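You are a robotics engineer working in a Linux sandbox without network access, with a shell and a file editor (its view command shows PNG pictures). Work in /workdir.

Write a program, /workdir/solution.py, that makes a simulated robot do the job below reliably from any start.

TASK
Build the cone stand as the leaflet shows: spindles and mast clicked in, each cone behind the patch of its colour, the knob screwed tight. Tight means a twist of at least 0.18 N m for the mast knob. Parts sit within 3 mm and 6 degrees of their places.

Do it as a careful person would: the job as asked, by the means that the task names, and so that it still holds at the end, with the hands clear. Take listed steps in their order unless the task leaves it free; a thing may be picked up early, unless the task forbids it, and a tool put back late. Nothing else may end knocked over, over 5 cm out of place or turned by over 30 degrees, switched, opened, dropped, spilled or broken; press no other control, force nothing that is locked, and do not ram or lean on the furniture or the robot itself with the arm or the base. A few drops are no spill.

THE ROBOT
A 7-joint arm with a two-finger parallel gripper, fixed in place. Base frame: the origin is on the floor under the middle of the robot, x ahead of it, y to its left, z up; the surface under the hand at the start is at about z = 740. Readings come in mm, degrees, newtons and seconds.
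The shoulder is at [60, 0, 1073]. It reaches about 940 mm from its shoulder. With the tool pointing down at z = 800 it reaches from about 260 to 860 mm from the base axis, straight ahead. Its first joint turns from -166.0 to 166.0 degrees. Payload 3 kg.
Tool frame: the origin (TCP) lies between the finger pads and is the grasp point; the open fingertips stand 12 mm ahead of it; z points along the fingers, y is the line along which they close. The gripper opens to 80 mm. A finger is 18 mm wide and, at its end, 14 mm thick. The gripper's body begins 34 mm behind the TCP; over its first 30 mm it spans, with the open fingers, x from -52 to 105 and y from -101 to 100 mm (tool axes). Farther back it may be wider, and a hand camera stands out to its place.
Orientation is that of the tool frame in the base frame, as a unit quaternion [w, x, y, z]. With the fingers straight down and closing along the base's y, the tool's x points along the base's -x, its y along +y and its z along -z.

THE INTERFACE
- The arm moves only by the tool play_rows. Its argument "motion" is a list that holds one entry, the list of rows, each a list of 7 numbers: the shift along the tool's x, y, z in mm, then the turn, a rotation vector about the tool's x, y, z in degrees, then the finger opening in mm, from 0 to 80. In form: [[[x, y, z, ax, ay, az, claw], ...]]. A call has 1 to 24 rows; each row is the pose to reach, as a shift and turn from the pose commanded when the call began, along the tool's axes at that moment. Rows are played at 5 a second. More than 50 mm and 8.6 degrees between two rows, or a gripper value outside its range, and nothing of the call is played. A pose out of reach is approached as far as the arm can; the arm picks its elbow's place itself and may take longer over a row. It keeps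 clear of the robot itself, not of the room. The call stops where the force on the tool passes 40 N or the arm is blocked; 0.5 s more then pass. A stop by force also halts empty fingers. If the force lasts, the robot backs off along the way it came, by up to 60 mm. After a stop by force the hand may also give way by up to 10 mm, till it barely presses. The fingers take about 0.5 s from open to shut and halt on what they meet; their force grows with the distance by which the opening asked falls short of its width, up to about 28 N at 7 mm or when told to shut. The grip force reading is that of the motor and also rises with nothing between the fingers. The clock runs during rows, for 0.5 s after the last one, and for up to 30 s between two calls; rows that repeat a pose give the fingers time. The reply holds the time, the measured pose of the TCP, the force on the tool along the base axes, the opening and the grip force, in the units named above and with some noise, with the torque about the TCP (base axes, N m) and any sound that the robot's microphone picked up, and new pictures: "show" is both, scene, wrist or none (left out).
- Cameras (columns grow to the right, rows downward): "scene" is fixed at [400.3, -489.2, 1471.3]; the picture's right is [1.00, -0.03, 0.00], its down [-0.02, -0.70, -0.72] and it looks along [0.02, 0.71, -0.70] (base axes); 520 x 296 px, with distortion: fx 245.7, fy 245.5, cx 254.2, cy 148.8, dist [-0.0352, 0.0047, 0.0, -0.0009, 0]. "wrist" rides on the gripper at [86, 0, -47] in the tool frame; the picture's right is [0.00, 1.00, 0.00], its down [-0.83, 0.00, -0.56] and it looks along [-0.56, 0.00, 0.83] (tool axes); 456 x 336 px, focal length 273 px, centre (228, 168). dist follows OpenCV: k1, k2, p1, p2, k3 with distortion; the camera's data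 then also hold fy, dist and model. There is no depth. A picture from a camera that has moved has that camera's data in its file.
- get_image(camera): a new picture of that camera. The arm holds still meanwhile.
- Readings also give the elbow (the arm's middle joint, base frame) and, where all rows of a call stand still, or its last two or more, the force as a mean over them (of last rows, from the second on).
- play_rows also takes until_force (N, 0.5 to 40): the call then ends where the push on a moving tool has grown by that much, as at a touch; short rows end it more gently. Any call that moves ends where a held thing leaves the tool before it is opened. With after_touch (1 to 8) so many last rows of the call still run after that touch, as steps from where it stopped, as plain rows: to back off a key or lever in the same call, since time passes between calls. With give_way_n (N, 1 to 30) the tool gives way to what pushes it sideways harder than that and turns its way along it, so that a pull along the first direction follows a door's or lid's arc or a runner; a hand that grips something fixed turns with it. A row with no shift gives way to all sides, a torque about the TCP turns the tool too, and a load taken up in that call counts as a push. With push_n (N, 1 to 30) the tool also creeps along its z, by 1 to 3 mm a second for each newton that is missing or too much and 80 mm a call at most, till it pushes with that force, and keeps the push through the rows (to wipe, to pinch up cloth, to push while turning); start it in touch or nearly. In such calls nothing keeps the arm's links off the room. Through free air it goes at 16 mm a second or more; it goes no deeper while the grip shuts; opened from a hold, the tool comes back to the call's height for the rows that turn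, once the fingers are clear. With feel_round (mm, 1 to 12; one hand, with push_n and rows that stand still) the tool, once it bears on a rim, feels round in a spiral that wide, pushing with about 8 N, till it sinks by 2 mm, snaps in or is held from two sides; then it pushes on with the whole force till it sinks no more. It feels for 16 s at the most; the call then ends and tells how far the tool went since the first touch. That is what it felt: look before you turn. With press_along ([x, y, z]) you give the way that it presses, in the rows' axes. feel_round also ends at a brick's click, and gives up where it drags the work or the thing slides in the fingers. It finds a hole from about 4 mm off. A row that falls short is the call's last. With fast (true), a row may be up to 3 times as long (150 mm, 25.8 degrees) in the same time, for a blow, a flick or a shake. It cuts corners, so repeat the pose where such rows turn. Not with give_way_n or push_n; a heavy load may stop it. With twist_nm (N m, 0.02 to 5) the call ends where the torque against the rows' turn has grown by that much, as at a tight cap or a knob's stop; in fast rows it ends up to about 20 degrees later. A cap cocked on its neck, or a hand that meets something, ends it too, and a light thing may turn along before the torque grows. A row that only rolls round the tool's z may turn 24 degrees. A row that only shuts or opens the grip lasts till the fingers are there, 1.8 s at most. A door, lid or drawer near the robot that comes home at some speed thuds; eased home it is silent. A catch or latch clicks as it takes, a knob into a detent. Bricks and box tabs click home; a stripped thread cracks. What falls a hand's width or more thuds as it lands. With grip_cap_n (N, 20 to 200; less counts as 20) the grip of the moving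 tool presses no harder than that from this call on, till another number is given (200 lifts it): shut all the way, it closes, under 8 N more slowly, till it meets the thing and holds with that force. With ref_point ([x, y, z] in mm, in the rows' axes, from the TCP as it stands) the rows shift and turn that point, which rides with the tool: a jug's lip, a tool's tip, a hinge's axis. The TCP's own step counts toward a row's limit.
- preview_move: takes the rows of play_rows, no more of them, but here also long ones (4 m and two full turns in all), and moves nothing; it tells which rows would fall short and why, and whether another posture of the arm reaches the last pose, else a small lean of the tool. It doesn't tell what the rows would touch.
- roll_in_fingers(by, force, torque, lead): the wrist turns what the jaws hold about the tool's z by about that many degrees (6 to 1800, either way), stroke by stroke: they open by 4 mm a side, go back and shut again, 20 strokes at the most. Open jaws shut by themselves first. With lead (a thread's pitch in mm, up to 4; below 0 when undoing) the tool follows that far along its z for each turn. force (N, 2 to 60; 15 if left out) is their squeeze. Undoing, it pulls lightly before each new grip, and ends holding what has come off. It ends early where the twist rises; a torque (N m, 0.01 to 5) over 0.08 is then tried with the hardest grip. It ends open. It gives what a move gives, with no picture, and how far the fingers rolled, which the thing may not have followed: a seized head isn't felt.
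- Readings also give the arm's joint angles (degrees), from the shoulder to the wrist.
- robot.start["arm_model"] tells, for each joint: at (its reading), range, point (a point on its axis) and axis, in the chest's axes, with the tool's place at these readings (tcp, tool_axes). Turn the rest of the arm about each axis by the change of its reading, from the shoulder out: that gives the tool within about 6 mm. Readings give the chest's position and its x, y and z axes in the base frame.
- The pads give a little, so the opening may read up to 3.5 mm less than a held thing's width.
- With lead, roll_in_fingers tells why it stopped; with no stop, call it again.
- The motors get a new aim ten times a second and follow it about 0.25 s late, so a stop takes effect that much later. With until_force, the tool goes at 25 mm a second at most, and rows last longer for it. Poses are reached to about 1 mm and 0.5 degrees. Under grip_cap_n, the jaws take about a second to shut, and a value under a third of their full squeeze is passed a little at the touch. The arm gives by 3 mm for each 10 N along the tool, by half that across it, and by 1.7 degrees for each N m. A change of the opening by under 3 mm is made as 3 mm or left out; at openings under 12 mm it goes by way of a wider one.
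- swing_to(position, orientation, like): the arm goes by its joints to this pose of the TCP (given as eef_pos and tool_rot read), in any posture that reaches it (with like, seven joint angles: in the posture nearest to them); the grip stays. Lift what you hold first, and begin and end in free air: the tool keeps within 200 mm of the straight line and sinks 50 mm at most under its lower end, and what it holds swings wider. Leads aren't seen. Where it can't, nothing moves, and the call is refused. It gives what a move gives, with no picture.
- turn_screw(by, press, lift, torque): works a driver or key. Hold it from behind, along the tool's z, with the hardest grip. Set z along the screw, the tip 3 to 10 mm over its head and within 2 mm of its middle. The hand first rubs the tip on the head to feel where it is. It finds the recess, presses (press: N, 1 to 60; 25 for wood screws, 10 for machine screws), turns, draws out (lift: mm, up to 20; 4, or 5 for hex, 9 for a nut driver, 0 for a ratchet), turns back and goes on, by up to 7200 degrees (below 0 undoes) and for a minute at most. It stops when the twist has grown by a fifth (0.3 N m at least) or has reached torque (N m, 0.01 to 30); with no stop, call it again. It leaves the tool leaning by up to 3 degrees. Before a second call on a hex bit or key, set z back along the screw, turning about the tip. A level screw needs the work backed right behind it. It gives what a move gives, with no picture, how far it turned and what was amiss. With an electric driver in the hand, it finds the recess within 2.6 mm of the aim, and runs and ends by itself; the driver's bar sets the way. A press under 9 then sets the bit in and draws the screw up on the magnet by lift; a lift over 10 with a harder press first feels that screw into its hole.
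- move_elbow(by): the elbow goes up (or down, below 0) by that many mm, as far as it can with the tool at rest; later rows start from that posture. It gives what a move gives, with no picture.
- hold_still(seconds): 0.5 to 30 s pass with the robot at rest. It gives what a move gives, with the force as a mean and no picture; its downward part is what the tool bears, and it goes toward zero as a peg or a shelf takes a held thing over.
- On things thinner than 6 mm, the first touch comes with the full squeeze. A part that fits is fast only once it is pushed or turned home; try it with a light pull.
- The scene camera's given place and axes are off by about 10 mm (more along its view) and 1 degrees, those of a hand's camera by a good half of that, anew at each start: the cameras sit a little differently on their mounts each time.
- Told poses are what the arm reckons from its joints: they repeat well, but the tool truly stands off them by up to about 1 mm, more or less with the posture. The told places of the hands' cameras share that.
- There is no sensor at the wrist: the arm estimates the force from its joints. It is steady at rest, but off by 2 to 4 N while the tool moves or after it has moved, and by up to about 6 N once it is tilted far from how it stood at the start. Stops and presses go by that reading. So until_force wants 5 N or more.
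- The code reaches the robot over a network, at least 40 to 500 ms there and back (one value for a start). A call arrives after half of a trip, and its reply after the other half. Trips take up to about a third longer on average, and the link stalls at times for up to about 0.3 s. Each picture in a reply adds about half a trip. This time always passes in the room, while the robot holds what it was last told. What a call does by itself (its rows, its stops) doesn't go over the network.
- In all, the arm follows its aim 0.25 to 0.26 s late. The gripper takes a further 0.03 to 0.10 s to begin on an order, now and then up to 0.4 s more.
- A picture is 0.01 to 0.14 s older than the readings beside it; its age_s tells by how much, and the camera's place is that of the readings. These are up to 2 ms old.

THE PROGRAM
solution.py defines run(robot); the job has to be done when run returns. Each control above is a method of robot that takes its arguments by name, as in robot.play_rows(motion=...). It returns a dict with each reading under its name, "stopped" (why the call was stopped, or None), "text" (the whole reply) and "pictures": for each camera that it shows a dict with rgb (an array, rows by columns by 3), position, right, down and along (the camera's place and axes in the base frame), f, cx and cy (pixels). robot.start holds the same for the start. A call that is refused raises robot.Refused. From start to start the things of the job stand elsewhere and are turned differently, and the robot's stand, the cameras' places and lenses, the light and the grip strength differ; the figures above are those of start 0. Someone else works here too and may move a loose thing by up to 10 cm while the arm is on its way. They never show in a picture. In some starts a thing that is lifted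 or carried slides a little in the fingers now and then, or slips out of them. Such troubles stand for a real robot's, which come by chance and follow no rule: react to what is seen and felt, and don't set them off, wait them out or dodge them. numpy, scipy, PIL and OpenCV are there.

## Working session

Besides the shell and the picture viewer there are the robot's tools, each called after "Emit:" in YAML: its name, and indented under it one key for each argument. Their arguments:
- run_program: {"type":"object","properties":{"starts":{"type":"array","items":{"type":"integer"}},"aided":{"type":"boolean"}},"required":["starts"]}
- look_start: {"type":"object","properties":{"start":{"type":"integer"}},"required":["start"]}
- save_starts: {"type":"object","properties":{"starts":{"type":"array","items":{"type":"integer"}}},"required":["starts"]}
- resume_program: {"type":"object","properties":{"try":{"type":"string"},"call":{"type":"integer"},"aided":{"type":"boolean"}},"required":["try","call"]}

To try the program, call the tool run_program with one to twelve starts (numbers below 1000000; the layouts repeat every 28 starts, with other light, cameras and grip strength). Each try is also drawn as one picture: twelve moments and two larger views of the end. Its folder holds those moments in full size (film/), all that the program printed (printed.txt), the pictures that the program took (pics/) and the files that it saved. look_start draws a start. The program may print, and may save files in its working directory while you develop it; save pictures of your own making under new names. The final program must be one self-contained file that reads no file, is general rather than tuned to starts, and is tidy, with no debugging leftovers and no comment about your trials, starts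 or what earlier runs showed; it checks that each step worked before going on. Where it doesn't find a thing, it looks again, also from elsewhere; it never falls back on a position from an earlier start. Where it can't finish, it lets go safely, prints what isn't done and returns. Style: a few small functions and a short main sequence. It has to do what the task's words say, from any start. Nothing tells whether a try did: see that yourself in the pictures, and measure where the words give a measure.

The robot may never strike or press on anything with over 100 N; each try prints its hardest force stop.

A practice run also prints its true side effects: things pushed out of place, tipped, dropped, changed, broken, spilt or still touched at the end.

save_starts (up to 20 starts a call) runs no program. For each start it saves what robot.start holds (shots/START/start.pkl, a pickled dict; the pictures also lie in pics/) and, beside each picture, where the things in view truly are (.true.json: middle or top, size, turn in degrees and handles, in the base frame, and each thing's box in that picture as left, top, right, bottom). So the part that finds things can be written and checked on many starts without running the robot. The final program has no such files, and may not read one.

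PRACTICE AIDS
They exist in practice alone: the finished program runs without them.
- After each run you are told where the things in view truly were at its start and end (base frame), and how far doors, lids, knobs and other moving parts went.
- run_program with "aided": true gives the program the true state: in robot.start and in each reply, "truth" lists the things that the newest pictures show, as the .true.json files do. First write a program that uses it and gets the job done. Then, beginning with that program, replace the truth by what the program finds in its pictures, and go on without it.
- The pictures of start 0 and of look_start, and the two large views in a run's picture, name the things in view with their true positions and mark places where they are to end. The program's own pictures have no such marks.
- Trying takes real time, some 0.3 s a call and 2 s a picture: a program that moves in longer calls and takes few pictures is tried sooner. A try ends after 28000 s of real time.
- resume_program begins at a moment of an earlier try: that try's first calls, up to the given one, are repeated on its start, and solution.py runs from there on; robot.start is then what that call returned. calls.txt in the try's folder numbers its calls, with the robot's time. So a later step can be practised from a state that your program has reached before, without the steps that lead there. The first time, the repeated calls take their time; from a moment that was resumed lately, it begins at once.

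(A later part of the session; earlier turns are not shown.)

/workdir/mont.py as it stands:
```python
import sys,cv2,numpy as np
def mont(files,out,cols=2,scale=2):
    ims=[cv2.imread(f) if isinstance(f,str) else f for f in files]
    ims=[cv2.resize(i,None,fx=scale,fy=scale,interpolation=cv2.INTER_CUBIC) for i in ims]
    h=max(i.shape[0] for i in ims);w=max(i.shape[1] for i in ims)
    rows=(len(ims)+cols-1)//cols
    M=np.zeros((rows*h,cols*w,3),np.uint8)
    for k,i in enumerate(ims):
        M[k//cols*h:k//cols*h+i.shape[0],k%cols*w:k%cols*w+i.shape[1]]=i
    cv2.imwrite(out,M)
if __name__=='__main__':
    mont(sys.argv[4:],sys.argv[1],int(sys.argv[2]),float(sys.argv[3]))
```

```bash
cd /workdir && cat src/c_vision.py src/d_scene.py
```

```text
# ---------------------------------------------------------------- seeing

CELL = 2.
GAMMA = 2.2


class Camera:
    """What all pictures share: how the camera sits off its told mount, and its white."""

    def __init__(self):
        self.error = np.eye(4)
        self.white = np.ones(3, np.float32)


class View:
    """One picture of the hand camera."""

    def __init__(self, picture, camera, tool, gap):
        self.rgb, self.camera, self.tool, self.gap = picture['rgb'], camera, tool, gap
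        self.image = self.rgb.astype(np.float32)
        self.blinds = []  # the corners of what rides with the hand and hides the room
        for s in fingers(gap - 2, 2):
            s = s._replace(a=s.a + 2)
            self.blinds.append(to_world(tool, np.r_[corners(s, s.low), corners(s, s.high + 2)]))
        self.told = frame(picture['position'])
        self.told[:3, :3] = Rotation.from_matrix(np.c_[picture['right'], picture['down'], picture['along']]).as_matrix()
        self.f, self.centre = picture['f'], np.array([picture['cx'], picture['cy']]) - .5

    @property
    def pose(self):
        return self.told @ self.camera.error

    def project(self, points):
        seen = to_local(self.pose, points)
        return self.f * seen[..., :2] / np.maximum(seen[..., 2:], 1) + self.centre

    def free(self, known=()):
        """The pixels that the hand, and any known convex pieces, leave free."""
        mask = np.zeros(self.rgb.shape[:2], np.uint8)
        mask[3:-3, 3:-3] = 1
        for piece in (*self.blinds, *known):
            hull = cv2.convexHull(self.project(piece).astype(np.int32))
            cv2.fillConvexPoly(mask, hull, 0)
            cv2.polylines(mask, [hull], True, 0, 3)
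        return mask

    def shows(self, points):
        return sample(self.free(), self.project(points)[None])[0] > 0

    def likeness(self, colour):
        """How much each pixel looks like the colour, from 0 to 1."""
        if colour == 'thin':
            ground = cv2.medianBlur(self.rgb, 31).astype(np.float32)
            return ramp(length(self.image - ground) / (length(ground) + 30), .08, .2)
        balanced = cv2.GaussianBlur(self.image, (0, 0), .8) / self.camera.white
        hue, saturation, value = cv2.split(cv2.cvtColor(balanced, cv2.COLOR_RGB2HSV))
        value /= np.percentile(value[::4, ::4], 90)
        green = (balanced[..., 1] - balanced[..., 0]) / (balanced[..., 1] + 1)
        if colour == 'white':
            return ramp(saturation, .3, .2) * ramp(value, .45, .65) * ramp(green, .05, .02)
        if colour == 'dark':
            return ramp(saturation, .4, .25) * ramp(value, .7, .5)
        if colour == 'board':
            return ramp(green, .015, .04) * ramp(saturation, .35, .28) * ramp(value, .25, .4)
        middle, spread, least = colour
        return ramp(abs((hue - middle + 180) % 360 - 180), 1.5 * spread, .75 * spread) * ramp(saturation, least - .1, least + .05)


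def ramp(values, nothing, full):
    return np.clip((values - nothing) / (full - nothing), 0, 1)


def sample(image, pixels, how=cv2.INTER_NEAREST):
    return cv2.remap(image, pixels.astype(np.float32), None, how)


def hidden(points, eye, things, start=.8):
    """Which points the things hide from eye."""
    way = (eye - points) / length(eye - points)[:, None]
    rays = points + way * (start + np.linspace(0, 1, 40) ** 1.7 * 180)[:, None, None]
    covered = np.zeros(len(points), bool)
    for thing in things:
        if thing.distance(rays[::3, ::5]).min() < 25:
            covered |= (thing.distance(rays) < -.1).any(0)
    return covered


def outline(thing, view, others):
    """The edges of a thing that a view should show: points and tangents in the thing's frame."""
    eye = view.pose[:3, 3]
    local = to_local(thing.pose, eye)
    step = max(2.5, length(eye - thing.middle) / 70)
    pieces = [(edges(s, local, step * (1 + max(s.a, s.b) / 50)), .8) for s in thing.solids]
    pieces += [(rim(s, s.high, step), 10) for s in thing.kind.marks
               if (local[2] - s.high if s.high else -local[2]) > .25 * length(local)]
    points, tangents = joined(piece for piece, _ in pieces)
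    start = np.concatenate([np.full(len(piece[0]), start) for piece, start in pieces])
    keep = view.shows(to_world(thing.pose, points))
    if keep.any():
        world = to_world(thing.pose, points[keep])
        world += (start[keep] - .8)[:, None] * (eye - world) / length(eye - world)[:, None]
        keep[keep] = ~hidden(world, eye, [thing, *others])
    return points[keep], tangents[keep]


def nearest_edges(view, points, tangents, span):
    """Looks across each model edge for the picture's edge: where it is, its normal, whether there is one."""
    pixels = view.project(points)
    along = view.project(points + .1 * tangents) - pixels
    normals = along[:, ::-1] * (1, -1) / (length(along)[:, None] + 1e-9)
    steps = np.arange(-span - 1.5, span + 1.6, .25)
    profile = sample(view.image, pixels[:, None] + normals[:, None] * steps[:, None], cv2.INTER_CUBIC).clip(0)
    light = profile ** GAMMA
    slope, steps = length(light[:, 4:] - light[:, :-4]), steps[2:-2]
    slope /= GAMMA * (profile.mean((1, 2))[:, None] + 10) ** (GAMMA - 1)
    peak = slope >= cv2.dilate(slope, np.ones((1, 7)))
    best = np.argmax(peak * np.sqrt(slope) * np.exp(-(steps / span) ** 2) * (abs(steps) <= span), axis=1)
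    strength = slope[np.arange(len(best)), best]
    weights = (abs(steps - steps[best, None]) <= 1) * np.maximum(slope - strength[:, None] / 2, 0) + 1e-9
    return pixels + normals * ((weights @ steps) / weights.sum(1))[:, None], normals, (strength > 8) & (best > 0)


def misfit(view, points, pixels, normals, axes):
    """Edge distances in pixels, and how they change as the thing moves about axes or the camera on its mount."""
    seen = to_local(view.pose, points)
    pull = view.f / seen[:, 2:] * np.c_[normals, -(normals * seen[:, :2]).sum(1) / seen[:, 2]]
    push = pull @ view.pose[:3, :3].T @ axes[:3, :3]
    change = np.c_[push, np.radians(np.cross(to_local(axes, points), push)), -pull, -np.radians(np.cross(seen, pull))]
    return ((view.project(points) - pixels) * normals).sum(1), change


def fit(thing, views, others, doubt, spans=(5, 3, 2), axes=None, mount=(0,) * 6):
    """Moves a thing onto its edges in the views; returns the share of its edges that are then met.

    doubt says how far it may be off along and about axes (upright ones at its middle if left out),
    mount the same for the camera on its mount.
    """
    axes = frame(thing.middle) if axes is None else axes
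    start, camera = np.linalg.inv(axes) @ thing.pose, views[0].camera
    error, scale, moved = camera.error, np.r_[doubt, mount], np.zeros(12)
    others = [other for other in others if other is not thing]
    views = [view for view in views if view.shows(thing.points()[::7]).mean() > .15]
    for stage, span in enumerate(spans):
        if stage in (0, len(spans) - 1):
            models = [(view, *outline(thing, view, others)) for view in views]
            models = [model for model in models if len(model[1]) > 7]
        if not models:
            return 0
        found = [nearest_edges(view, to_world(thing.pose, points), tangents @ thing.pose[:3, :3].T, span)
                 for view, points, tangents in models]
        there = np.concatenate([edge[2] for edge in found])
        for _ in range(4):
            off, change = joined(misfit(view, to_world(thing.pose, points), *edge[:2], axes)
                                 for (view, points, _), edge in zip(models, found))
            weights, change = there / (1 + (off / (span / 4)) ** 2) / 2, change * scale
            moved -= np.linalg.solve(change.T * weights @ change + np.eye(12), change.T @ (weights * off) + moved)
            shifts = (moved * scale).reshape(4, 3)
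            thing.pose, camera.error = axes @ frame(*shifts[:2]) @ start, error @ frame(*shifts[2:])
    leeway = np.concatenate([np.full(len(points), .5 + .35 * view.f / length(view.pose[:3, 3] - thing.middle))
                             for view, points, _ in models])
    return np.sum(there & (abs(off) < leeway)) / (len(off) + 8)


class Tally:
    """What the views agree on: how much each place over a square of the table looks like a colour."""

    def __init__(self, views, colour, centre, radius, known=()):
        self.views, self.corner, self.size = views, np.asarray(centre)[:2] - radius, int(2 * radius / CELL)
        self.maps = [np.dstack([view.likeness(colour), np.ones_like(view.image[..., 0])]) * view.free(known)[..., None]
                     for view in views]

    def level(self, z):
        total = np.zeros((self.size, self.size, 2), np.float32)
        for view, both in zip(self.views, self.maps):
            lens = np.array([[view.f, 0, view.centre[0]], [0, view.f, view.centre[1]], [0, 0, 1]])
            plane = np.array([[CELL, 0, self.corner[0]], [0, CELL, self.corner[1]], [0, 0, z], [0, 0, 1]])
            total += cv2.warpPerspective(both, lens @ np.linalg.inv(view.pose)[:3] @ plane, total.shape[:2],
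                                         flags=cv2.INTER_LINEAR | cv2.WARP_INVERSE_MAP)
        return total[..., 0] / np.maximum(total[..., 1], 1.5)

    def guesses(self, body, lies, most):
        """The likeliest poses of a solid that lies in one of these ways, turned about the vertical, with their votes."""
        best, which, poses = np.zeros((self.size,) * 2), np.zeros((self.size,) * 2, int), []
        for lie in lies:
            points = to_world(lie, skin((body,)))
            radius, level = length(points[:, :2]).max(), abs(np.sin(2 * np.radians(tilt_of(lie)))) < .24
            shares = (.3, .6, .9) if level else np.arange(.1, 1, .16)
            heights = np.interp(shares, (0, 1), (points[:, 2].min(), points[:, 2].max()))
            levels = [self.level(z) for z in heights]
            cells = np.arange(-int(radius / CELL) - 7, int(radius / CELL) + 8) * CELL
            grid = np.stack(np.meshgrid(cells, cells, heights), -1)
            for yaw in np.arange(0, 180, np.clip(400 / radius, 4, 15)) if 0 < tilt_of(lie) < 180 or radius > 50 else [0]:
                outside = distance([body], to_local(spin(yaw) @ lie, grid))
                inner, ring = outside < 0, (outside > 4) & (outside < 12)
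                kernel = (inner / inner.sum() - ring / ring.sum()).astype(np.float32)
                score = sum(cv2.filter2D(level, -1, kernel[..., k]) for k, level in enumerate(levels))
                which[score > best], best = len(poses), np.maximum(best, score)
                poses.append(spin(yaw) @ lie)
        peaks = np.argwhere((best > .2) & (best == cv2.dilate(best, np.ones((15, 15)))))
        for row, column in sorted(peaks, key=lambda peak: -best[tuple(peak)])[:most]:
            yield best[row, column], frame((*self.corner + CELL * np.array([column, row]), 0)) @ poses[which[row, column]]


# ---------------------------------------------------------------- the scene

BASE_DOUBT = (10, 10, 5, 0, 0, 5)
MOUNT_DOUBT = (6, 6, 6, 1, 1, 1)
WORK_RADIUS = 980
NEARBY = 300


def colours_at(views, spots):
    """The colours of spots in all views that show them, each with its brightest channel at one."""
    colours = np.concatenate([sample(view.image, view.project(spots)[None])[0][view.shows(spots)] for view in views])
    if not len(colours):
        return np.ones((1, 3), np.float32)
    colours = colours[colours.max(1) <= max(250, np.percentile(colours.max(1), 20))]
    return colours / (colours.max(1, keepdims=True) + 1e-3)


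def overlap(one, other):
    """Whether two things take up the same place."""
    return min(other.distance(one.middle), one.distance(other.middle)) < 3 or (other.distance(one.points()) < -2).mean() > .1


def turned_about_middle(thing, turn):
    return frame(thing.middle, turn) @ frame(-thing.middle) @ thing.pose


class Scene:
    """What is known to be on the table."""

    def __init__(self):
        self.camera = Camera()
        self.base, self.table = None, TABLE
        self.boards, self.fixed, self.loose = [], [], []
        self.mounted = []  # pairs of a part and its pose on the base
        self.missing = []  # the kind of each part that has yet to be found
        self.refuted = []  # parts that seemed to be there, but that the fingers did not get
        self.shunned = []  # poses of the tool at which something went wrong

    def things(self, without=None):
        """Everything that stands higher than the boards."""
        for part, seat in self.mounted:
            part.pose = self.base.pose @ seat
        everything = [self.base, *self.fixed, *self.loose, *(part for part, _ in self.mounted)]
        return [thing for thing in everything if thing is not None and thing is not without]

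    def ground(self, points, margin=0):
        """The height of the table, the board or the base's plate under points."""
        heights = np.full(points.shape[:-1], self.table)
        for slab in (*self.boards, self.base) if self.base else ():
            s, local = slab.solids[0], abs(to_local(slab.pose, points))
            heights[(local[..., 0] < s.a + margin) & (local[..., 1] < s.b + margin)] = self.table + s.high
        return heights

    def find_base(self, views, centre, radius, mount=(0,) * 6):
        """Finds the plate by its outline, and by its patches which way round it stands."""
        plate, error = replace(BASE, solids=(PLATE,), marks=(), repeat=180), self.camera.error
        patches = [(patch.x, patch.y, patch.high) for patch in PATCHES]
        for _, pose in Tally(views, 'white', centre, radius).guesses(PLATE, [frame(self.table * UP)], 3):
            base = Thing(plate, pose)
            fit(base, views, self.things(self.base), BASE_DOUBT, (20, 14, 10, 7, 5), mount=mount)
            ways = base.pose, base.pose @ spin(180)
            base = Thing(BASE, min(ways, key=lambda way: colours_at(views, to_world(way, patches)).min(1).mean()))
            if fit(base, views, self.things(self.base), BASE_DOUBT, (5, 3, 2, 2), mount=mount) > .4:
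                self.base = base
                return True
            self.camera.error = error
        return False

    def learn_colours(self, views):
        """Takes white from the base; returns the kind of cone that belongs behind each patch."""
        def colour(spots):
            return np.median(colours_at(views, to_world(self.base.pose, spots)), axis=0)

        self.camera.white = colour([(x, y, 14) for x in range(-130, 131, 20) for y in (-22, 25, 38)])
        cones = {}
        for patch in PATCHES:
            paint = colour([(patch.x + x, patch.y, 14) for x in (-9, 0, 9)]) / self.camera.white
            hue, saturation, _ = cv2.cvtColor(paint[None, None], cv2.COLOR_RGB2HSV)[0, 0]
            cones[patch.x] = replace(CONE, colour=(hue + 3, 12, .3) if saturation > .15 else 'white')
        return cones

    def find_boards(self, views, radius):
        tally = Tally(views, 'board', self.base.middle, radius)
        green = (tally.level(self.table + BOARD_HEIGHT) > .4).astype(np.uint8)
        green = cv2.morphologyEx(green, cv2.MORPH_OPEN, np.ones((4, 4)))
        for contour in cv2.findContours(green, cv2.RETR_EXTERNAL, cv2.CHAIN_APPROX_NONE)[0]:
            middle, size, yaw = cv2.minAreaRect(contour)
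            place = np.r_[tally.corner + CELL * np.array(middle), self.table]
            if cv2.contourArea(contour) * CELL ** 2 > 15000 and radius_of(place) < WORK_RADIUS:
                kind = Kind('board', 'board', (box(0, BOARD_HEIGHT, *(CELL * np.array(size))),))
                self.boards.append(Thing(kind, frame(place, (0, 0, yaw))))

    def find_leaflet(self, views, radius):
        """Finds the leaflet, a white sheet that leans back, by its lower part, so that the hand can keep off it."""
        tally, heights, best = Tally(views, 'white', self.base.middle, radius), np.array([0, 25, 55]), .2
        levels = [cv2.resize(tally.level(self.table + z), None, fx=.5, fy=.5, interpolation=cv2.INTER_AREA)
                  for z in heights]
        cells = np.arange(-66, 67) * 2 * CELL
        grid = np.stack(np.meshgrid(cells, cells, heights), -1)
        places = tally.corner + 2 * CELL * (np.dstack(np.indices(levels[0].shape)[::-1]) + .25)
        near = np.min([length(places - thing.middle[:2]) for thing in self.things()], axis=0) < 330
        near &= length(places - SHOULDER[:2]) > 600
        for yaw in bearing(self.base.middle) + np.arange(-60, 91, 1.5):
            lean = spin(yaw) @ frame(turn=(0, 30, 0))
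            behind, across, _ = np.moveaxis(to_local(lean, grid), -1, 0)
            beyond = abs(across) - LEAFLET.solids[0].b
            sheet = (abs(behind - 6) < 6) & (beyond < 0)
            around = (abs(behind - 6) < 6) & (abs(beyond - 15) < 15) | (abs(behind + 8) < 8) & (beyond < 0) & (heights == 0)
            kernel = (sheet / sheet.sum() - around / around.sum()).astype(np.float32)
            score = sum(cv2.filter2D(level, -1, kernel[..., k]) for k, level in enumerate(levels))[near]
            leaflet = Thing(LEAFLET, frame((*places[near][score.argmax()], self.table)) @ lean)
            if score.max() > best and all(leaflet.distance(thing.points()).min() > 0
                                          for thing in (self.base, *self.loose)):
                best, self.fixed = score.max(), [leaflet]

    def measure(self, thing, views):
        """Fits a loose thing; if it fits as well when laid on the ground in one of its ways, it is laid so."""
        others, lean = self.things(thing), 0 if thing.in_stand else 5
        quality = fit(thing, views, others, (3, 3, 3, lean, lean, 10), (3, 2, 2))
        free, tilt, axis = thing.pose, tilt_of(thing.pose), np.cross(UP, thing.pose[:3, 2])
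        rest = min(thing.kind.rests, key=lambda rest: abs(rest - tilt))
        thing.pose = turned_about_middle(thing, axis / (length(axis) + 1e-9) * (rest - tilt))
        levels = self.table, self.table + BOARD_HEIGHT, self.ground(thing.points()).max()
        sink = min((thing.points()[:, 2].min() - level for level in levels), key=abs)
        if abs(rest - tilt) < 6 and abs(sink) < 4:
            thing.pose = raised(thing.pose, -sink)
            laid = fit(thing, views, others, (3, 3, .3, 0, 0, 5), (3, 2))
            if laid > quality - .05:
                return laid
        thing.pose = free
        return quality

    def examine(self, thing, views):
        """Measures a thing from a rough guess; at the edge of a board or of the plate it may lean."""
        fit(thing, views, self.things(thing), (8, 8, 4, 0, 0, 15), (10, 7, 5))
        starts, results = [thing.pose], []
        if thing.kind is DISH and np.ptp(self.ground(thing.points())) > 0:
            middle = np.r_[thing.middle[:2], self.ground(thing.points()).max() + 4]
            starts += [frame(middle, 15 * spin(angle)[:3, 0]) @ frame(-4.4 * UP) for angle in range(0, 360, 45)]
        elif thing.kind is MAST and tilt_of(thing.pose) < 20:
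            starts = [thing.pose @ spin(turn) for turn in (0, 30, 60)]
        elif thing.kind.stand and tilt_of(thing.pose) > 20:
            ways = [thing.pose] + [end_for_end(MAST, thing.pose)] * (thing.kind is MAST)
            starts = [way @ frame(slide * UP) for way in ways for slide in range(-21, 22, 6)]
        elif tilt_of(thing.pose) > 20:
            fit(thing, views, self.things(thing), (12, 12, 5, 8, 8, 10), (thing.kind.width // 2, 10, 7, 5))
            starts.append(thing.pose)
        for thing.pose in starts:
            results.append((self.measure(thing, views), thing.pose))
        quality, thing.pose = max(results, key=lambda result: result[0])
        return quality

    def in_sight(self, thing, views):
        """Whether the views should show enough of a thing to tell if it is there."""
        return sum(len(outline(thing, view, self.things(thing))[0]) for view in views) > 60

    def confirm(self, thing, views, least=.45):
        """Corrects a thing's pose from new views; tells whether they show it there."""
        before = thing.pose
        at_rest = min(abs(tilt_of(before) - rest) for rest in thing.kind.rests) < .5
        doubt = (2, 2, .3, 0, 0, 1) if thing is self.base else (3, 3, .3, 0, 0, 3) if at_rest else (3, 3, 1, 2, 2, 3)
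        if fit(thing, views, self.things(thing), doubt, (8, 5, 3, 2)) > least:
            return True
        thing.pose = before
        return False

    def lies_reversed(self, part, views):
        """Turns a part end for end if the views show it better so."""
        others, both = self.things(part), [Thing(part.kind, pose) for pose in (part.pose, end_for_end(part.kind, part.pose))]
        as_thought, turned = (fit(thing, views, others, (3, 3, 1, 1, 1, 2), (8, 5, 3, 2)) for thing in both)
        if turned < max(as_thought + .03, .5):
            return False
        part.pose = both[1].pose
        return True

    def standing_guesses(self, kind, views, centre, radius):
        """Where a part may wait upright in a wooden stand, which is easier to make out than the part."""
        for stand in self.fixed:
            if stand.kind.solids == kind.stand:
                yield .5, Thing(kind, stand.pose)
        for vote, pose in Tally(views, WOOD, centre, radius).guesses(kind.stand[0], [frame((self.table + 7) * UP)], 34):
            thing = Thing(kind, pose, in_stand=True)
            if self.ground(thing.middle) > self.table and self.has_room(thing):
                yield vote, thing

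    def guesses(self, kind, tilts, views, centre, radius):
        """Where a loose part may lie at one of the tilts, with the votes for it."""
        grounds = (7,) if not kind.stand else (0, 7, 14) if len(tilts) == 1 else (2, 12)
        lies = [resting(kind, tilt, self.table + ground) for tilt in tilts for ground in grounds]
        tally = Tally(views, kind.colour, centre, radius, self.pieces(kind.colour) if kind.colour in ('thin', 'white') else ())
        for vote, pose in tally.guesses(kind.solids[0], lies, 40):
            thing = Thing(kind, pose)
            if kind.stand and len(tilts) == 1:
                thing.pose = raised(pose, np.median(self.ground(thing.points())) - thing.points()[:, 2].min())
            seen = sum(view.shows(thing.points()[::7]).mean() > .3 for view in views) > 1
            if seen and radius_of(thing.middle) < WORK_RADIUS and self.has_room(thing) and self.may_lie(thing, 9):
                yield vote, thing
                if not kind.stand and 45 < tilts[0] < 180:
                    yield vote, Thing(kind, turned_about_middle(thing, 180 * UP))

    def pieces(self, colour):
        """What is known to be there and might pass for a thing of a colour, as convex pieces."""
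        pieces = [to_world(thing.pose, np.r_[rim(s, s.low, 4)[0], rim(s, s.high, 4)[0]])
                  for thing in self.things() for s in thing.solids + thing.kind.marks if s is not PLATE or colour == 'white']
        for slab in (self.base, *self.boards):
            s = slab.solids[0]
            ends = np.array([corners(s._replace(a=s.a + grow, b=s.b + grow), z) for grow in (-2, 2) for z in (s.low, s.high)])
            pieces += [to_world(slab.pose, np.r_[ends[:, k - 1], ends[:, k]]) for k in range(4) if colour == 'thin']
        return pieces

    def has_room(self, thing):
        """Whether nothing else is known to be where a thing is, but for an empty stand of its own."""
        others = [other for other in self.things() if thing.in_stand or other.kind.solids != thing.kind.stand]
        return not any(overlap(thing, other) or other.kind is LEAFLET and distance(EASEL, to_local(other.pose, thing.middle)) < 0
                       for other in others)

    def may_lie(self, thing, margin):
        """Whether a long thing is borne on both sides of its middle, and is not just the edge of a board or the plate."""
        if not thing.kind.leans or thing.kind.stand and tilt_of(thing.pose) < 10:
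            return True
        points = thing.points()
        gaps = np.min([points[:, 2] - self.ground(points), *(other.distance(points) for other in self.things(thing))], axis=0)
        along = to_local(thing.pose, points)[:, 2 if thing.kind.stand else 0]
        borne = all(abs(half.min()) < margin for half in (gaps[along < along.mean()], gaps[along > along.mean()]))
        line = to_world(thing.pose, np.linspace(0, thing.kind.solids[0].high, 9)[:, None] * UP)
        return borne and not (thing.kind.stand and np.mean(self.ground(line, 6) != self.ground(line, -6)) > .7)

    def polish(self, thing, views, quality):
        """Examines a thing again from a spiral of places round it, as the fit may have caught the wrong edges."""
        results, stride = [(quality, thing.pose)], 2 + thing.kind.width / 10
        while len(results) < 20 and results[-1][0] < .7:
            thing.pose = frame(stride * np.sqrt(len(results)) * spin(137.5 * len(results))[:3, 0]) @ results[0][1]
            results.append((self.examine(thing, views), thing.pose))
        quality, thing.pose = max(results, key=lambda result: result[0])
        return quality

    def candidates(self, kind, views, centre, radius):
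        """Examines the likeliest guesses till there are enough good ones; returns them as quality, vote and thing."""
        tried, count = [], self.missing.count(kind)
        ways = [[tilt] for tilt in kind.rests] + [kind.leans] * bool(kind.leans and radius <= NEARBY)
        searches = [islice(self.guesses(kind, tilts, views, centre, radius), 2 * count + 8) for tilts in ways]
        for guesses in [self.standing_guesses(kind, views, centre, radius)] * bool(kind.stand) + searches:
            for vote, thing in guesses if sum(entry[0] > .65 for entry in tried) < count else ():
                quality = self.examine(thing, views) - self.distrust(thing)
                if self.may_lie(thing, 4) and self.has_room(thing):
                    tried.append((quality, vote, thing))
        tried.sort(key=lambda entry: -entry[0] - entry[1] / 2)
        if sum(entry[0] > .6 for entry in tried) < count:
            tried[:count + 3] = [(self.polish(thing, views, quality) - self.distrust(thing), vote, thing)
                                 for quality, vote, thing in tried[:count + 3]]
        return sorted(tried, key=lambda entry: -entry[0] - entry[1] / 2)

    def distrust(self, thing):
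        return .1 * sum(overlap(thing, other) for other in self.refuted)

    def find(self, kind, views, centre, radius):
        """Takes up the missing parts of a kind that the views show."""
        for quality, _, thing in self.candidates(kind, views, centre, radius):
            if kind in self.missing and quality > .5 and self.has_room(thing) and self.may_lie(thing, 4):
                self.missing.remove(kind)
                self.loose.append(thing)

    def find_missing(self, views, centre, radius):
        """Returns the missing parts that it has found in the views."""
        known = len(self.loose)
        for kind in dict.fromkeys(self.missing):
            self.find(kind, views, centre, radius)
        return self.loose[known:]

    def shows_seated(self, part, views):
        """Whether the views show a mounted part at its place."""
        others, seen = self.things(part), Thing(part.kind, part.pose)
        views = [view for view in views if view.shows(part.points()).mean() > .4]
        return bool(views) and fit(seen, views, others, (1.5, 1.5, 3, 2, 2, 2), (4, 3, 2)) > .5 and length(seen.middle - part.middle) < 3

    def take_up(self, part):
        """Notes that a part has been taken; its stand stays behind."""
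        self.loose.remove(part)
        if part.in_stand:
            self.fixed.append(Thing(replace(part.kind, solids=part.kind.stand), part.pose))
            part.in_stand = False

    def forget(self, part):
        self.loose = [thing for thing in self.loose if thing is not part]
        self.mounted = [pair for pair in self.mounted if pair[0] is not part]
        self.missing.append(part.kind)
```

```bash
cd /workdir && cat tail_dbg.py tail_drop.py; cat off.py shw.py
```

```text
# ================= development logging =================
import pickle, time, sys, traceback, random
np.set_printoptions(precision=1, suppress=True, linewidth=200)
LOG, EV, G = [], open('ev.txt', 'w'), {'n': 0, 'truth': [], 'tag': 'survey', 'drops': {}}
NM = {'base': 'cone stand base', 'dish': 'cone dish', 'holder': 'cone holder', 'cone': 'overlock cone', 'spindle': 'spindle', 'mast': 'square mast', 'guide bar': 'thread guide bar', 'knob': 'mast knob'}
def ev(*a): print(f"[{G['n']}]", *a, file=EV, flush=True)
def vs(t):
    T = [x for x in G['truth'] if x['name'] == NM.get(t.kind.name)]
    if not T: return ''
    x = min(T, key=lambda x: length(x['centre'] - t.middle))
    return f"true{x['centre'] - t.middle} T{x['tilt']}" if length(x['centre'] - t.middle) < 120 else ''
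def pk(t): return (t.kind.name, t.kind.colour, [tuple(s) for s in t.kind.solids], t.pose, t.in_stand)
_take = Arm.take
def take(self, r):
    G['n'] += 1; G['arm'] = self
    if 'truth' in r and r.get('pictures'): G['truth'] = r['truth']
    if r.get('stopped') or r.get('heard'): ev('   ', str(r.get('stopped')).replace('the force on the tool changed by as much as was asked', 'touch')[:60], r.get('heard') or '', r['eef_pos'], 'F', r['wrist_force'], 'gap', r['finger_gap'])
    _take(self, r)
Arm.take = take
_look = Arm.look
def look(self):
    before = self.in_hand; held0 = pk(self.held) if self.held else None; G['q'] = []
    v = _look(self); r = self.reply; sc = G.get('scene')
    LOG.append(dict(n=G['n'], tag=G['tag'], pic=r['pictures']['wrist'], truth=r.get('truth'), tool=self.pose, gap=self.gap, error=self.camera.error, white=self.camera.white, joints=r['joint angles'], in_hand0=before,
                    things=[pk(t) for t in sc.things()] if sc else [], held=pk(self.held) if self.held else None, boards=[pk(t) for t in sc.boards] if sc else []))
    if self.held:
        d = self.in_hand @ np.linalg.inv(before)
        ev('  hand', f"#{len(LOG)-1} q{G['q'][0]:.2f}/{max(G['q']):.2f} n{len(G['q'])}", row(frame(), d), 'gap', self.gap, vs(self.held))
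    return v
Arm.look = look
_fit = fit
def fit(thing, views, *a, **k):
    m, R = thing.middle, thing.pose; q = _fit(thing, views, *a, **k); who = sys._getframe(1).f_code.co_name
    if who == 'measure_held': G['q'].append(q)
    if who in ('shows_seated', 'survey', 'find_base') or who == 'confirm' and (len(views) == 1 or q < .6 or thing.kind is BASE):
        ev(' ', who, thing.kind.name, f'#{len(LOG)-1} q{q:.2f}', thing.middle - m, Rotation.from_matrix(thing.pose[:3, :3] @ R[:3, :3].T).as_rotvec(degrees=True), vs(thing))
    return q
_find = Scene.find
def find(self, kind, views, *a):
    n = len(self.loose); _find(self, kind, views, *a)
    if G['tag'] != 'survey' or kind in self.missing:
        ev('  find', kind.name, f'#{len(LOG)-1}', [f'{t.middle} T{tilt_of(t.pose):.0f} {vs(t)}' for t in self.loose[n:]], 'MISSING' * (kind in self.missing),
           [(x['centre'], x['tilt']) for x in G['truth'] if x['name'] == NM[kind.name]] if kind in self.missing else '')
Scene.find = find
_examine = Scene.examine
def examine(self, thing, views):
    q = _examine(self, thing, views)
    if sys._getframe(1).f_code.co_name == 'search': ev('  close', thing.kind.name, f'#{len(LOG)-1} q{q:.2f}', thing.middle, f'T{tilt_of(thing.pose):.0f}')
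    return q
Scene.examine = examine
_lower = lower
def lower(arm, seat, drop):
    _lower(arm, seat, drop)
    if sys._getframe(1).f_locals.get('offset'): ev('  peck', sys._getframe(1).f_locals['offset'], (arm.held.pose - seat)[2, 3].round(1))
_pick = pick
def pick(arm, scene, g):
    s, p = squared(g.start, g.hold, g.twist) @ g.hold, raised(g.end @ g.hold, g.drop); a, b = polar(s), polar(p); G['tag'] = g.part.kind.name
    ev(f"{g.part.kind.name.upper()} t={arm.reply['t']} at{g.part.middle} T{tilt_of(g.start):.0f}>{tilt_of(g.end):.0f} c{g.cost:.1f} lean{180-tilt_of(s):.0f}/{180-tilt_of(p):.0f} r{a[0]:.0f}/{a[3]:.0f}>{b[0]:.0f}/{b[3]:.0f} s{stretch(s):.0f}/{stretch(p):.0f} d{g.drop:.0f} tw{g.twist} q3={arm.reply['joint angles'][2]}")
    _pick(arm, scene, g); ev('  gap', arm.gap)
_push = Arm.push
def push(self, force, **k):
    z = self.pose[:3, 3].copy(); _push(self, force, **k); ev('  push', force, k, self.pose[:3, 3] - z, 'F after', self.reply['wrist_force'], 'clicked', self.clicked)
Arm.push = push
_insert = insert
def insert(arm, seat, drop):
    ok = _insert(arm, seat, drop); ev('  in', ok, (arm.held.pose - seat)[:3, 3], arm.reply['wrist_force']); return ok
_push_aside = push_aside
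def push_aside(arm, scene, a, b):
    ev('PUSH ASIDE ##', a[:3, 3], b[:3, 3], polar(a)); _push_aside(arm, scene, a, b)
_elbow = Arm.mind_elbow
def mind_elbow(self):
    q = self.reply['joint angles']; _elbow(self)
    if q != self.reply['joint angles']: ev('  elbow', q, self.reply['joint angles'])
Arm.mind_elbow = mind_elbow
_init = Scene.__init__
def init(self): _init(self); G['scene'] = self
Scene.__init__ = init
_print = print
def print(*a, **k):
    if 'file' not in k:
        _print(f"[{G['n']}] ##", *a, file=EV, flush=True)
        if a[0].startswith('Setback'): return
    _print(*a, **k)
_run = run
def run(robot):
    G['rng'] = random.Random(str(robot.start['pictures']['wrist']['rgb'].sum()))
    try: _run(robot)
    finally: pickle.dump(LOG, open('log.pkl', 'wb')); ev('end', G['arm'].reply['t'], round(time.process_time()))


# ---- test rig: lets parts fall on purpose
_hover = hover
def hover(arm, scene, grasp, on_base):
    name = arm.held.kind.name
    if DROPS.get(name, 0) > 0 and not getattr(arm.held, 'again', False) and G['rng'].random() < DROPS[name] and G['drops'].get(name, 0) < MOST.get(name, 1):
        G['drops'][name] = G['drops'].get(name, 0) + 1
        G['share'] = max(0, G['rng'].uniform(-.3, 1))
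    try: return _hover(arm, scene, grasp, on_base)
    finally: G.pop('share', None)
_go = Arm.go
def go(self, target):
    if 'share' in G and self.held and length((target - self.pose)[:2, 3]) > 40:
        poses = way(self.pose, target, 26); k = int(G.pop('share') * len(poses))
        while k > 20: self.play(poses[:20]); poses = poses[20:]; k -= 20
        poses = (poses + poses[-1:] * 3)[:k + 2]; part, self.held = self.held, None
        rows = [[*map(float, row(self.pose, p)), 0. if i < k else min(80., part.kind.width + 25.)] for i, p in enumerate(poses)]
        self.take(self.robot.play_rows(motion=[rows])); ev('  FORCED DROP', self.pose[:3, 3])
        self.held = part; self.open(0)
    _go(self, target)
Arm.go = go
_work_off = work_off
def work_off(arm, scene, step):
    step[:] = [e for e in step if e[1] not in G.setdefault('dead', set()) or e[1] == 0]
    if not step: return
    try: _work_off(arm, scene, step)
    except Trouble as t:
        print('GAVE UP', [(k.name, x) for k, x in step]); G['dead'] |= {x for _, x in step}; scene.missing.clear()
        with suppress(Trouble): free_hand(arm, scene)
        if 0 in G['dead']: raise
import pickle,glob,sys,time
exec(''.join(open(f).read() for f in sorted(glob.glob('src/[a-z]_*.py'))))
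from mont import mont
np.set_printoptions(precision=2,suppress=True,linewidth=200)
def tool_of(l):
    T=frame(l['eef_pos']); T[:3,:3]=Rotation.from_quat(np.roll(l['tool_rot'],-1)).as_matrix(); return T
def load(f):
    L=pickle.load(open(f,'rb')); cam=Camera(); T={}
    for n,r,l in L:
        for t in r.get('truth',[]): T[(t['name'],tuple(t['centre']))]=t
    return cam,{n:View(r['pictures']['wrist'],cam,tool_of(l),l['finger_gap']) for n,r,l in L},list(T.values())
def draw(v,things,others=(),sc=2):
    im=cv2.resize(v.rgb[:,:,::-1],None,fx=sc,fy=sc,interpolation=cv2.INTER_CUBIC)
    for c in cv2.findContours(v.free(),cv2.RETR_LIST,cv2.CHAIN_APPROX_SIMPLE)[0]: cv2.polylines(im,[(c*sc).astype(np.int32)],True,(255,255,0))
    for t in things:
        P=outline(t,v,[o for o in others if o is not t])[0]
        for u in v.project(to_world(t.pose,P)): cv2.circle(im,tuple(int(round(a)) for a in (u+.5)*sc-.5),1,(0,255,0),-1)
    return im
def crop(v,t,others=(),size=400,both=True):
    u=v.project(t.points()); c=(u.min(0)+u.max(0))/2; h=max((u.max(0)-u.min(0)).max()/2*1.25,12); sc=size/2/h
    M=np.array([[sc,0,size/2-c[0]*sc],[0,sc,size/2-c[1]*sc]]); im=cv2.warpAffine(v.rgb[:,:,::-1],M,(size,size),flags=cv2.INTER_CUBIC)
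    P,Tn=outline(t,v,[o for o in others if o is not t])
    if len(P):
        P=to_world(t.pose,P); e,n,ok=nearest_edges(v,P,Tn@t.pose[:3,:3].T,2)
        for u,k,o in zip(v.project(P),e,ok): cv2.circle(im,tuple(int(round(a)) for a in M@[*u,1]),1,(0,255,0) if o and length(u-k)<1 else (0,0,255),-1)
    return im
NM={'dish':'cone dish','holder':'cone holder','cone':'overlock cone','spindle':'spindle','mast':'square mast','guide bar':'thread guide bar','knob':'mast knob'}
KINDS={k.name:k for k in (SPINDLE,DISH,HOLDER,CONE,MAST,BAR,KNOB)}
def scene_of(s,cam=None):
    d=pickle.load(open(f'scenes/{s}.pkl','rb')); sc=Scene()
    if cam: sc.camera=cam
    sc.camera.error,sc.camera.white=d['error'],d['white']; sc.base=Thing(BASE,d['base']); sc.table=d['base'][2,3]
    sc.boards=[Thing(Kind('board','board',(Solid(*a),)),p) for a,p in d['boards']]; sc.fixed=[Thing(LEAFLET,p) for p in d['fixed']]
    sc.cones={x:replace(CONE,colour=c) for x,c in d['cones'].items()}
    sc.loose=[Thing(KINDS[n] if n!='cone' else [k for k in sc.cones.values() if k.colour==c][0],p,i) for n,c,p,i in d['loose']]
    return sc
def thing_of(d):
    n,c,sol,p,i=d; k=KINDS.get(n) or {'base':BASE,'leaflet':LEAFLET}.get(n) or Kind(n,c,())
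    return Thing(replace(k,colour=c,solids=tuple(Solid(*s) for s in sol)),p,i)
def frames(run):
    out=[]
    for d in pickle.load(open(f'runs/{run}/log.pkl','rb')):
        cam=Camera(); cam.error,cam.white=d['error'],d['white']; v=View(d['pic'],cam,d['tool'],d['gap'])
        v.things=[thing_of(t) for t in d['things']]; v.held=thing_of(d['held']) if d['held'] else None; v.truth=d['truth']; v.boards=[thing_of(t) for t in d['boards']]; v.n=d['n']; out.append(v)
    return out
def truth_near(v,t,r=60):
    T=[x for x in v.truth or [] if x['name']==dict(NM,base='cone stand base').get(t.kind.name)]
    x=min(T,key=lambda x:length(x['centre']-t.middle),default=None)
    return x if x and length(x['centre']-t.middle)<r else None
def raw(run): return pickle.load(open(f'runs/{run}/log.pkl','rb'))
def scene_at(v):
    sc=Scene(); sc.camera=v.camera; sc.base=v.things[0]; sc.table=sc.base.pose[2,3]; sc.boards=v.boards; sc.fixed=v.things[1:]; return sc
def same_cam(V):
    for v in V: v.camera=V[-1].camera
    return V
def triang(V,U):
    A=np.zeros((3,3));b=np.zeros(3)
    for v,u in zip(V,U):
        d=v.pose[:3,:3]@np.r_[(np.array(u)-v.centre)/v.f,1]; d/=length(d); M=np.eye(3)-np.outer(d,d); A+=M; b+=M@v.pose[:3,3]
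    return np.linalg.solve(A,b)
def scene_at(v):
    sc=Scene(); sc.camera=v.camera; sc.base=Thing(BASE,v.things[0].pose); sc.table=sc.base.pose[2,3]; sc.boards=v.boards; sc.fixed=v.things[1:]; return sc
def proper(t):
    k=KINDS.get(t.kind.name)
    if k is CONE: t.kind=replace(CONE,colour=t.kind.colour)
    elif k and len(t.kind.solids)==len(k.solids) and abs(t.kind.solids[0].high-k.solids[0].high)<1: t.kind=k
    elif k: t.kind=replace(k,solids=k.stand)
    if t.kind.name=='leaflet': t.kind=LEAFLET
    return t
def case(run,k,name,near):
    v=frames(run if '_' in run else '018_start'+run)[k]; sc=scene_at(v); T=[proper(t) for t in v.things[1:]]
    part=min((t for t in T if t.kind.name==name),key=lambda t:length(t.middle[:2]-near)); sc.fixed=[t for t in T if t is not part]; sc.loose=[part]
    return sc,part
CASES={'h6':('6',90,'holder',(536,523),-118),'h13':('13',82,'holder',(629,415),-118),'s10':('10',48,'spindle',(612,437),-118),'s15':('15',70,'spindle',(667,111),118),
 'm13':('13',128,'mast',(833,190),0),'k6':('6',160,'knob',(782,212),0),'s4':('4',48,'spindle',(746,632),-118)}
from off import *
# shw.py cols scale run:idx ...
ims=[];C={}
for a in sys.argv[3:]:
    r,k=a.split(':'); r=r if '_' in r else '018_start'+r
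    if r not in C: C={r:raw(r)}
    im=C[r][int(k)]['pic']['rgb'][:,:,::-1].copy(); cv2.putText(im,a[-7:],(4,16),0,.6,(0,0,255),2); ims.append(im)
mont(ims,'v/a.png',int(sys.argv[1]),float(sys.argv[2]))
```

```bash
cd /workdir && grep -n elbow runs/020_start*/ev.txt | cut -c1-190 | head -40; tail -22 runs/020_start8/ev.txt | cut -c1-220
```

```text
runs/020_start0/ev.txt:3:[9]   elbow [-0.3, 27.2, -30.2, 97.4, 22.4, 33.0, -193.8] [-9.8, 25.2, -19.2, 97.9, 13.6, 31.7, -188.5]
runs/020_start0/ev.txt:101:[349]   elbow [9.6, 37.3, 31.4, 112.4, -30.3, 38.8, -23.1] [33.5, 32.2, 7.0, 113.7, -6.4, 34.5, -38.5]
runs/020_start0/ev.txt:161:[586]   elbow [33.1, 28.4, 35.0, 97.3, -27.1, 33.6, -163.4] [45.0, 25.5, 21.3, 97.7, -15.5, 32.2, -170.5]
runs/020_start1/ev.txt:7:[60]   elbow [60.7, 24.6, -37.5, 114.1, 20.1, 47.6, 46.8] [53.4, 22.6, -29.6, 114.3, 15.0, 46.7, 50.2]
runs/020_start1/ev.txt:121:[443]   elbow [37.7, 44.5, -31.0, 89.1, 26.3, 53.9, -37.8] [15.2, 39.7, -3.1, 90.0, 2.3, 50.3, -24.6]
runs/020_start1/ev.txt:159:[602]   elbow [17.7, 27.5, 31.4, 97.3, -24.1, 33.4, -165.5] [31.5, 24.7, 15.5, 98.0, -11.6, 31.5, -173.0]
runs/020_start1/ev.txt:166:[685]   elbow [37.6, -38.6, -36.8, 145.6, -23.7, 68.8, -159.7] [6.2, -30.9, -9.3, 146.5, -5.4, 64.2, -175.5]
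runs/020_start1/ev.txt:170:[738]   elbow [11.9, 33.8, -49.1, 96.2, 39.8, 37.3, -203.5] [0.2, 28.0, -34.0, 97.5, 25.2, 33.3, -194.8]
runs/020_start1/ev.txt:173:[773]   elbow [24.4, -10.9, -50.9, 118.2, -7.6, 81.0, 6.7] [24.3, -11.0, -50.9, 118.3, -7.6, 81.0, 6.8]
runs/020_start1/ev.txt:174:[780]   elbow [24.4, -13.2, -53.1, 137.1, -13.7, 51.7, -9.5] [-7.2, -8.6, -22.2, 137.4, -4.3, 50.6, -16.5]
runs/020_start1/ev.txt:179:[860]   elbow [16.8, -9.8, -44.0, 118.6, -5.9, 80.6, 5.3] [16.8, -9.7, -44.0, 118.5, -5.9, 80.6, 5.3]
runs/020_start1/ev.txt:180:[864]   elbow [6.3, -9.9, -35.5, 137.4, -7.9, 50.9, 65.9] [6.3, -9.9, -35.5, 137.5, -7.9, 50.9, 65.9]
runs/020_start1/ev.txt:181:[870]   elbow [28.0, -14.7, -56.6, 137.2, -15.5, 51.9, -88.2] [13.5, -10.9, -42.6, 137.4, -9.5, 51.0, -92.8]
runs/020_start1/ev.txt:183:[877]   elbow [18.1, 29.4, -37.8, 96.7, 29.3, 34.9, -197.7] [10.4, 26.9, -28.5, 97.3, 21.3, 33.1, -193.1]
runs/020_start1/ev.txt:185:[920]   elbow [42.0, -38.8, -36.4, 145.2, -23.4, 69.1, 0.2] [13.6, -31.5, -11.8, 146.2, -6.7, 64.8, -14.2]
runs/020_start1/ev.txt:188:[925]   elbow [46.1, -40.6, -39.6, 144.8, -26.1, 70.7, -157.2] [24.0, -33.0, -21.1, 145.8, -12.4, 65.9, -169.2]
runs/020_start1/ev.txt:189:[929]   elbow [0.5, 28.3, -34.5, 97.2, 26.6, 33.5, -196.4] [-9.4, 25.7, -23.0, 97.9, 17.1, 31.7, -190.7]
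runs/020_start1/ev.txt:193:[978]   elbow [35.1, -17.2, -63.3, 136.6, -19.1, 53.1, -165.7] [25.8, -13.3, -54.4, 136.9, -13.6, 51.8, -169.8]
runs/020_start1/ev.txt:194:[982]   elbow [19.4, 29.9, -39.5, 96.8, 30.4, 34.8, -198.1] [12.6, 27.5, -31.1, 97.3, 23.1, 33.1, -193.9]
runs/020_start1/ev.txt:196:[1013]   elbow [32.9, -7.5, -46.1, 123.3, -5.1, 73.8, 4.3] [32.9, -7.4, -46.1, 123.3, -5.1, 73.8, 4.3]
runs/020_start1/ev.txt:197:[1018]   elbow [-2.3, 27.3, -31.1, 97.6, 23.8, 32.8, -194.5] [-11.9, 25.2, -19.9, 98.1, 14.8, 31.4, -189.0]
runs/020_start12/ev.txt:9:[38]   elbow [21.8, -6.2, -35.4, 123.2, -3.3, 73.7, 2.8] [21.7, -6.2, -35.4, 123.2, -3.3, 73.7, 2.8]
runs/020_start12/ev.txt:72:[248]   elbow [12.6, 31.4, -43.8, 96.4, 34.7, 36.4, -200.4] [-9.7, 24.9, -17.2, 97.8, 12.7, 31.9, -187.6]
runs/020_start12/ev.txt:77:[289]   elbow [42.3, -31.1, 37.9, 153.0, 22.9, 54.7, 42.4] [67.7, -25.5, 12.6, 153.8, 6.8, 51.4, 54.9]
runs/020_start12/ev.txt:79:[301]   elbow [17.6, 34.7, -50.7, 95.7, 41.4, 38.6, -204.4] [-17.9, 24.2, -7.9, 97.9, 5.8, 31.3, -183.8]
runs/020_start12/ev.txt:93:[468]   elbow [33.6, -6.1, -32.6, 123.4, -3.2, 73.5, 2.5] [33.6, -6.2, -32.6, 123.4, -3.2, 73.5, 2.5]
runs/020_start12/ev.txt:94:[471]   elbow [22.2, -6.4, -41.0, 123.0, -3.9, 74.3, 3.3] [22.2, -6.4, -41.0, 122.9, -3.9, 74.3, 3.3]
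runs/020_start12/ev.txt:97:[484]   elbow [15.5, -13.5, -54.4, 137.0, -13.9, 51.7, -9.5] [-5.8, -9.5, -33.6, 137.3, -6.6, 50.8, -15.0]
runs/020_start12/ev.txt:100:[495]   elbow [3.8, 27.9, -33.0, 97.1, 25.7, 33.7, -195.8] [-4.4, 25.8, -23.3, 97.7, 17.6, 32.1, -191.0]
runs/020_start12/ev.txt:104:[571]   elbow [6.1, -9.7, -43.5, 118.7, -6.2, 80.2, 5.2] [6.0, -9.7, -43.4, 118.8, -6.2, 80.1, 5.2]
runs/020_start12/ev.txt:105:[582]   elbow [15.8, -13.4, -54.6, 136.8, -14.1, 52.3, -89.4] [-1.7, -9.8, -37.6, 137.0, -7.9, 51.4, -94.1]
runs/020_start12/ev.txt:108:[589]   elbow [2.0, 27.5, -30.8, 97.0, 23.3, 33.5, -194.1] [-7.3, 25.4, -20.0, 97.6, 14.7, 32.1, -189.0]
runs/020_start12/ev.txt:112:[658]   elbow [8.5, -9.9, -45.8, 118.4, -6.4, 80.7, 5.6] [8.6, -9.9, -45.8, 118.3, -6.4, 80.7, 5.6]
runs/020_start12/ev.txt:113:[669]   elbow [21.4, -15.8, -60.1, 136.7, -17.1, 52.8, -87.2] [10.4, -12.1, -49.6, 137.0, -11.6, 51.8, -91.3]
runs/020_start12/ev.txt:116:[672]   elbow [21.4, -15.7, -59.9, 136.7, -17.5, 52.7, -166.8] [9.7, -11.9, -48.7, 137.0, -11.8, 51.6, -171.0]
runs/020_start12/ev.txt:117:[677]   elbow [4.3, 28.0, -33.3, 97.2, 25.8, 33.5, -195.9] [-5.6, 25.5, -21.7, 97.8, 16.2, 32.0, -190.3]
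runs/020_start12/ev.txt:119:[743]   elbow [13.0, -5.9, -32.1, 123.1, -3.1, 74.0, 2.4] [13.0, -5.8, -32.1, 123.1, -3.1, 74.0, 2.3]
runs/020_start12/ev.txt:122:[749]   elbow [2.0, -9.1, -39.8, 118.6, -5.2, 80.2, 5.0] [2.0, -9.1, -39.8, 118.5, -5.2, 80.2, 5.0]
runs/020_start12/ev.txt:123:[759]   elbow [17.5, -14.4, -56.5, 137.0, -15.2, 52.1, -88.6] [0.0, -10.3, -39.5, 137.3, -8.4, 51.1, -93.7]
runs/020_start12/ev.txt:126:[767]   elbow [3.1, 27.7, -32.1, 97.1, 24.4, 33.7, -195.1] [-6.0, 25.5, -21.5, 97.7, 15.9, 32.1, -190.1]
[6]   find_base base #0 q0.40 [ 3.7 -2.2  1.4] [ 0.   0.  -1.9] 
[6]   find_base base #0 q0.27 [ 0.4 -0.  -0.9] [ 0.   0.  -0.4] 
[6]   find_base base #0 q0.12 [-6.1  5.1 -1.1] [0.  0.  6.9] 
[6]   find_base base #0 q0.16 [ 1.2  1.6 -0.7] [ 0.   0.  -0.4] 
[9]   find_base base #1 q0.50 [ 4.  -2.1 -2.5] [ 0.   0.  -0.9] true[ 8.2 -4.  15.5] T0
[9]   find_base base #1 q0.82 [ 2.2 -0.4 -0.2] [ 0.   0.  -0.1] true[ 5.9 -3.6  2.9] T0
[13]   elbow [41.1, 27.6, -32.3, 97.4, 24.6, 33.2, -195.4] [32.2, 25.5, -21.8, 98.0, 16.1, 31.7, -190.3]
[54]   find_base base #17 q0.67 [-0.8  1.3 -1. ] [ 0.   0.  -0.5] true[ 0.8 -0.9 14. ] T0
[54]   find_base base #17 q0.86 [-0.  -0.4  1. ] [ 0.   0.  -0.1] true[ 0.8 -0.5  0.2] T0
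[64]   survey base #21 q0.85 [ 0.1 -0.2  0.3] [ 0.  0. -0.] true[ 0.7 -0.3 -0.1] T0
[64] SPINDLE t=112.0 at[ 77.2 714.2 788.3] T0>0 c0.0 lean0/0 r714/44>766/40 s628/679 d0 tw0 q3=-25.5
[67]   confirm spindle #22 q0.80 [ 0.3 -0.2  0. ] [ 0.  0. -0.] true[-111.5    1.    -0.4] T0
[72]   gap 7.7
[73]   FORCED DROP [268.2 719.2 860.4]
[74] ## Setback: the spindle is not where it was.
[86]   confirm base #26 q0.83 [-0.2  0.1 -0. ] [ 0.   0.  -0.1] true[ 0.9 -0.4 -0.1] T0
[86]   find spindle #26 ['[266.2 718.7 744.2] T90 true[ 0.8  0.3 -0.2] T90']  
[97]   close spindle #30 q0.63 [287.7 716.8 744.1] T90
[97]   find spindle #30 [] MISSING [([267.0, 719.0, 744.0], 90)]
[112]   elbow [72.0, 28.2, 34.5, 97.2, -26.2, 33.8, -164.1] [83.4, 25.4, 21.1, 97.8, -15.0, 31.9, -170.9]
[120] ## Stopped: it found no way there; nothing moved. Not done: spindle, spindle, spindle, spindle, dish, dish, dish, dish, holder, holder, holder, holder, cone, cone, cone, cone, mast, guide bar, knob
[122] end 281.2 95
```

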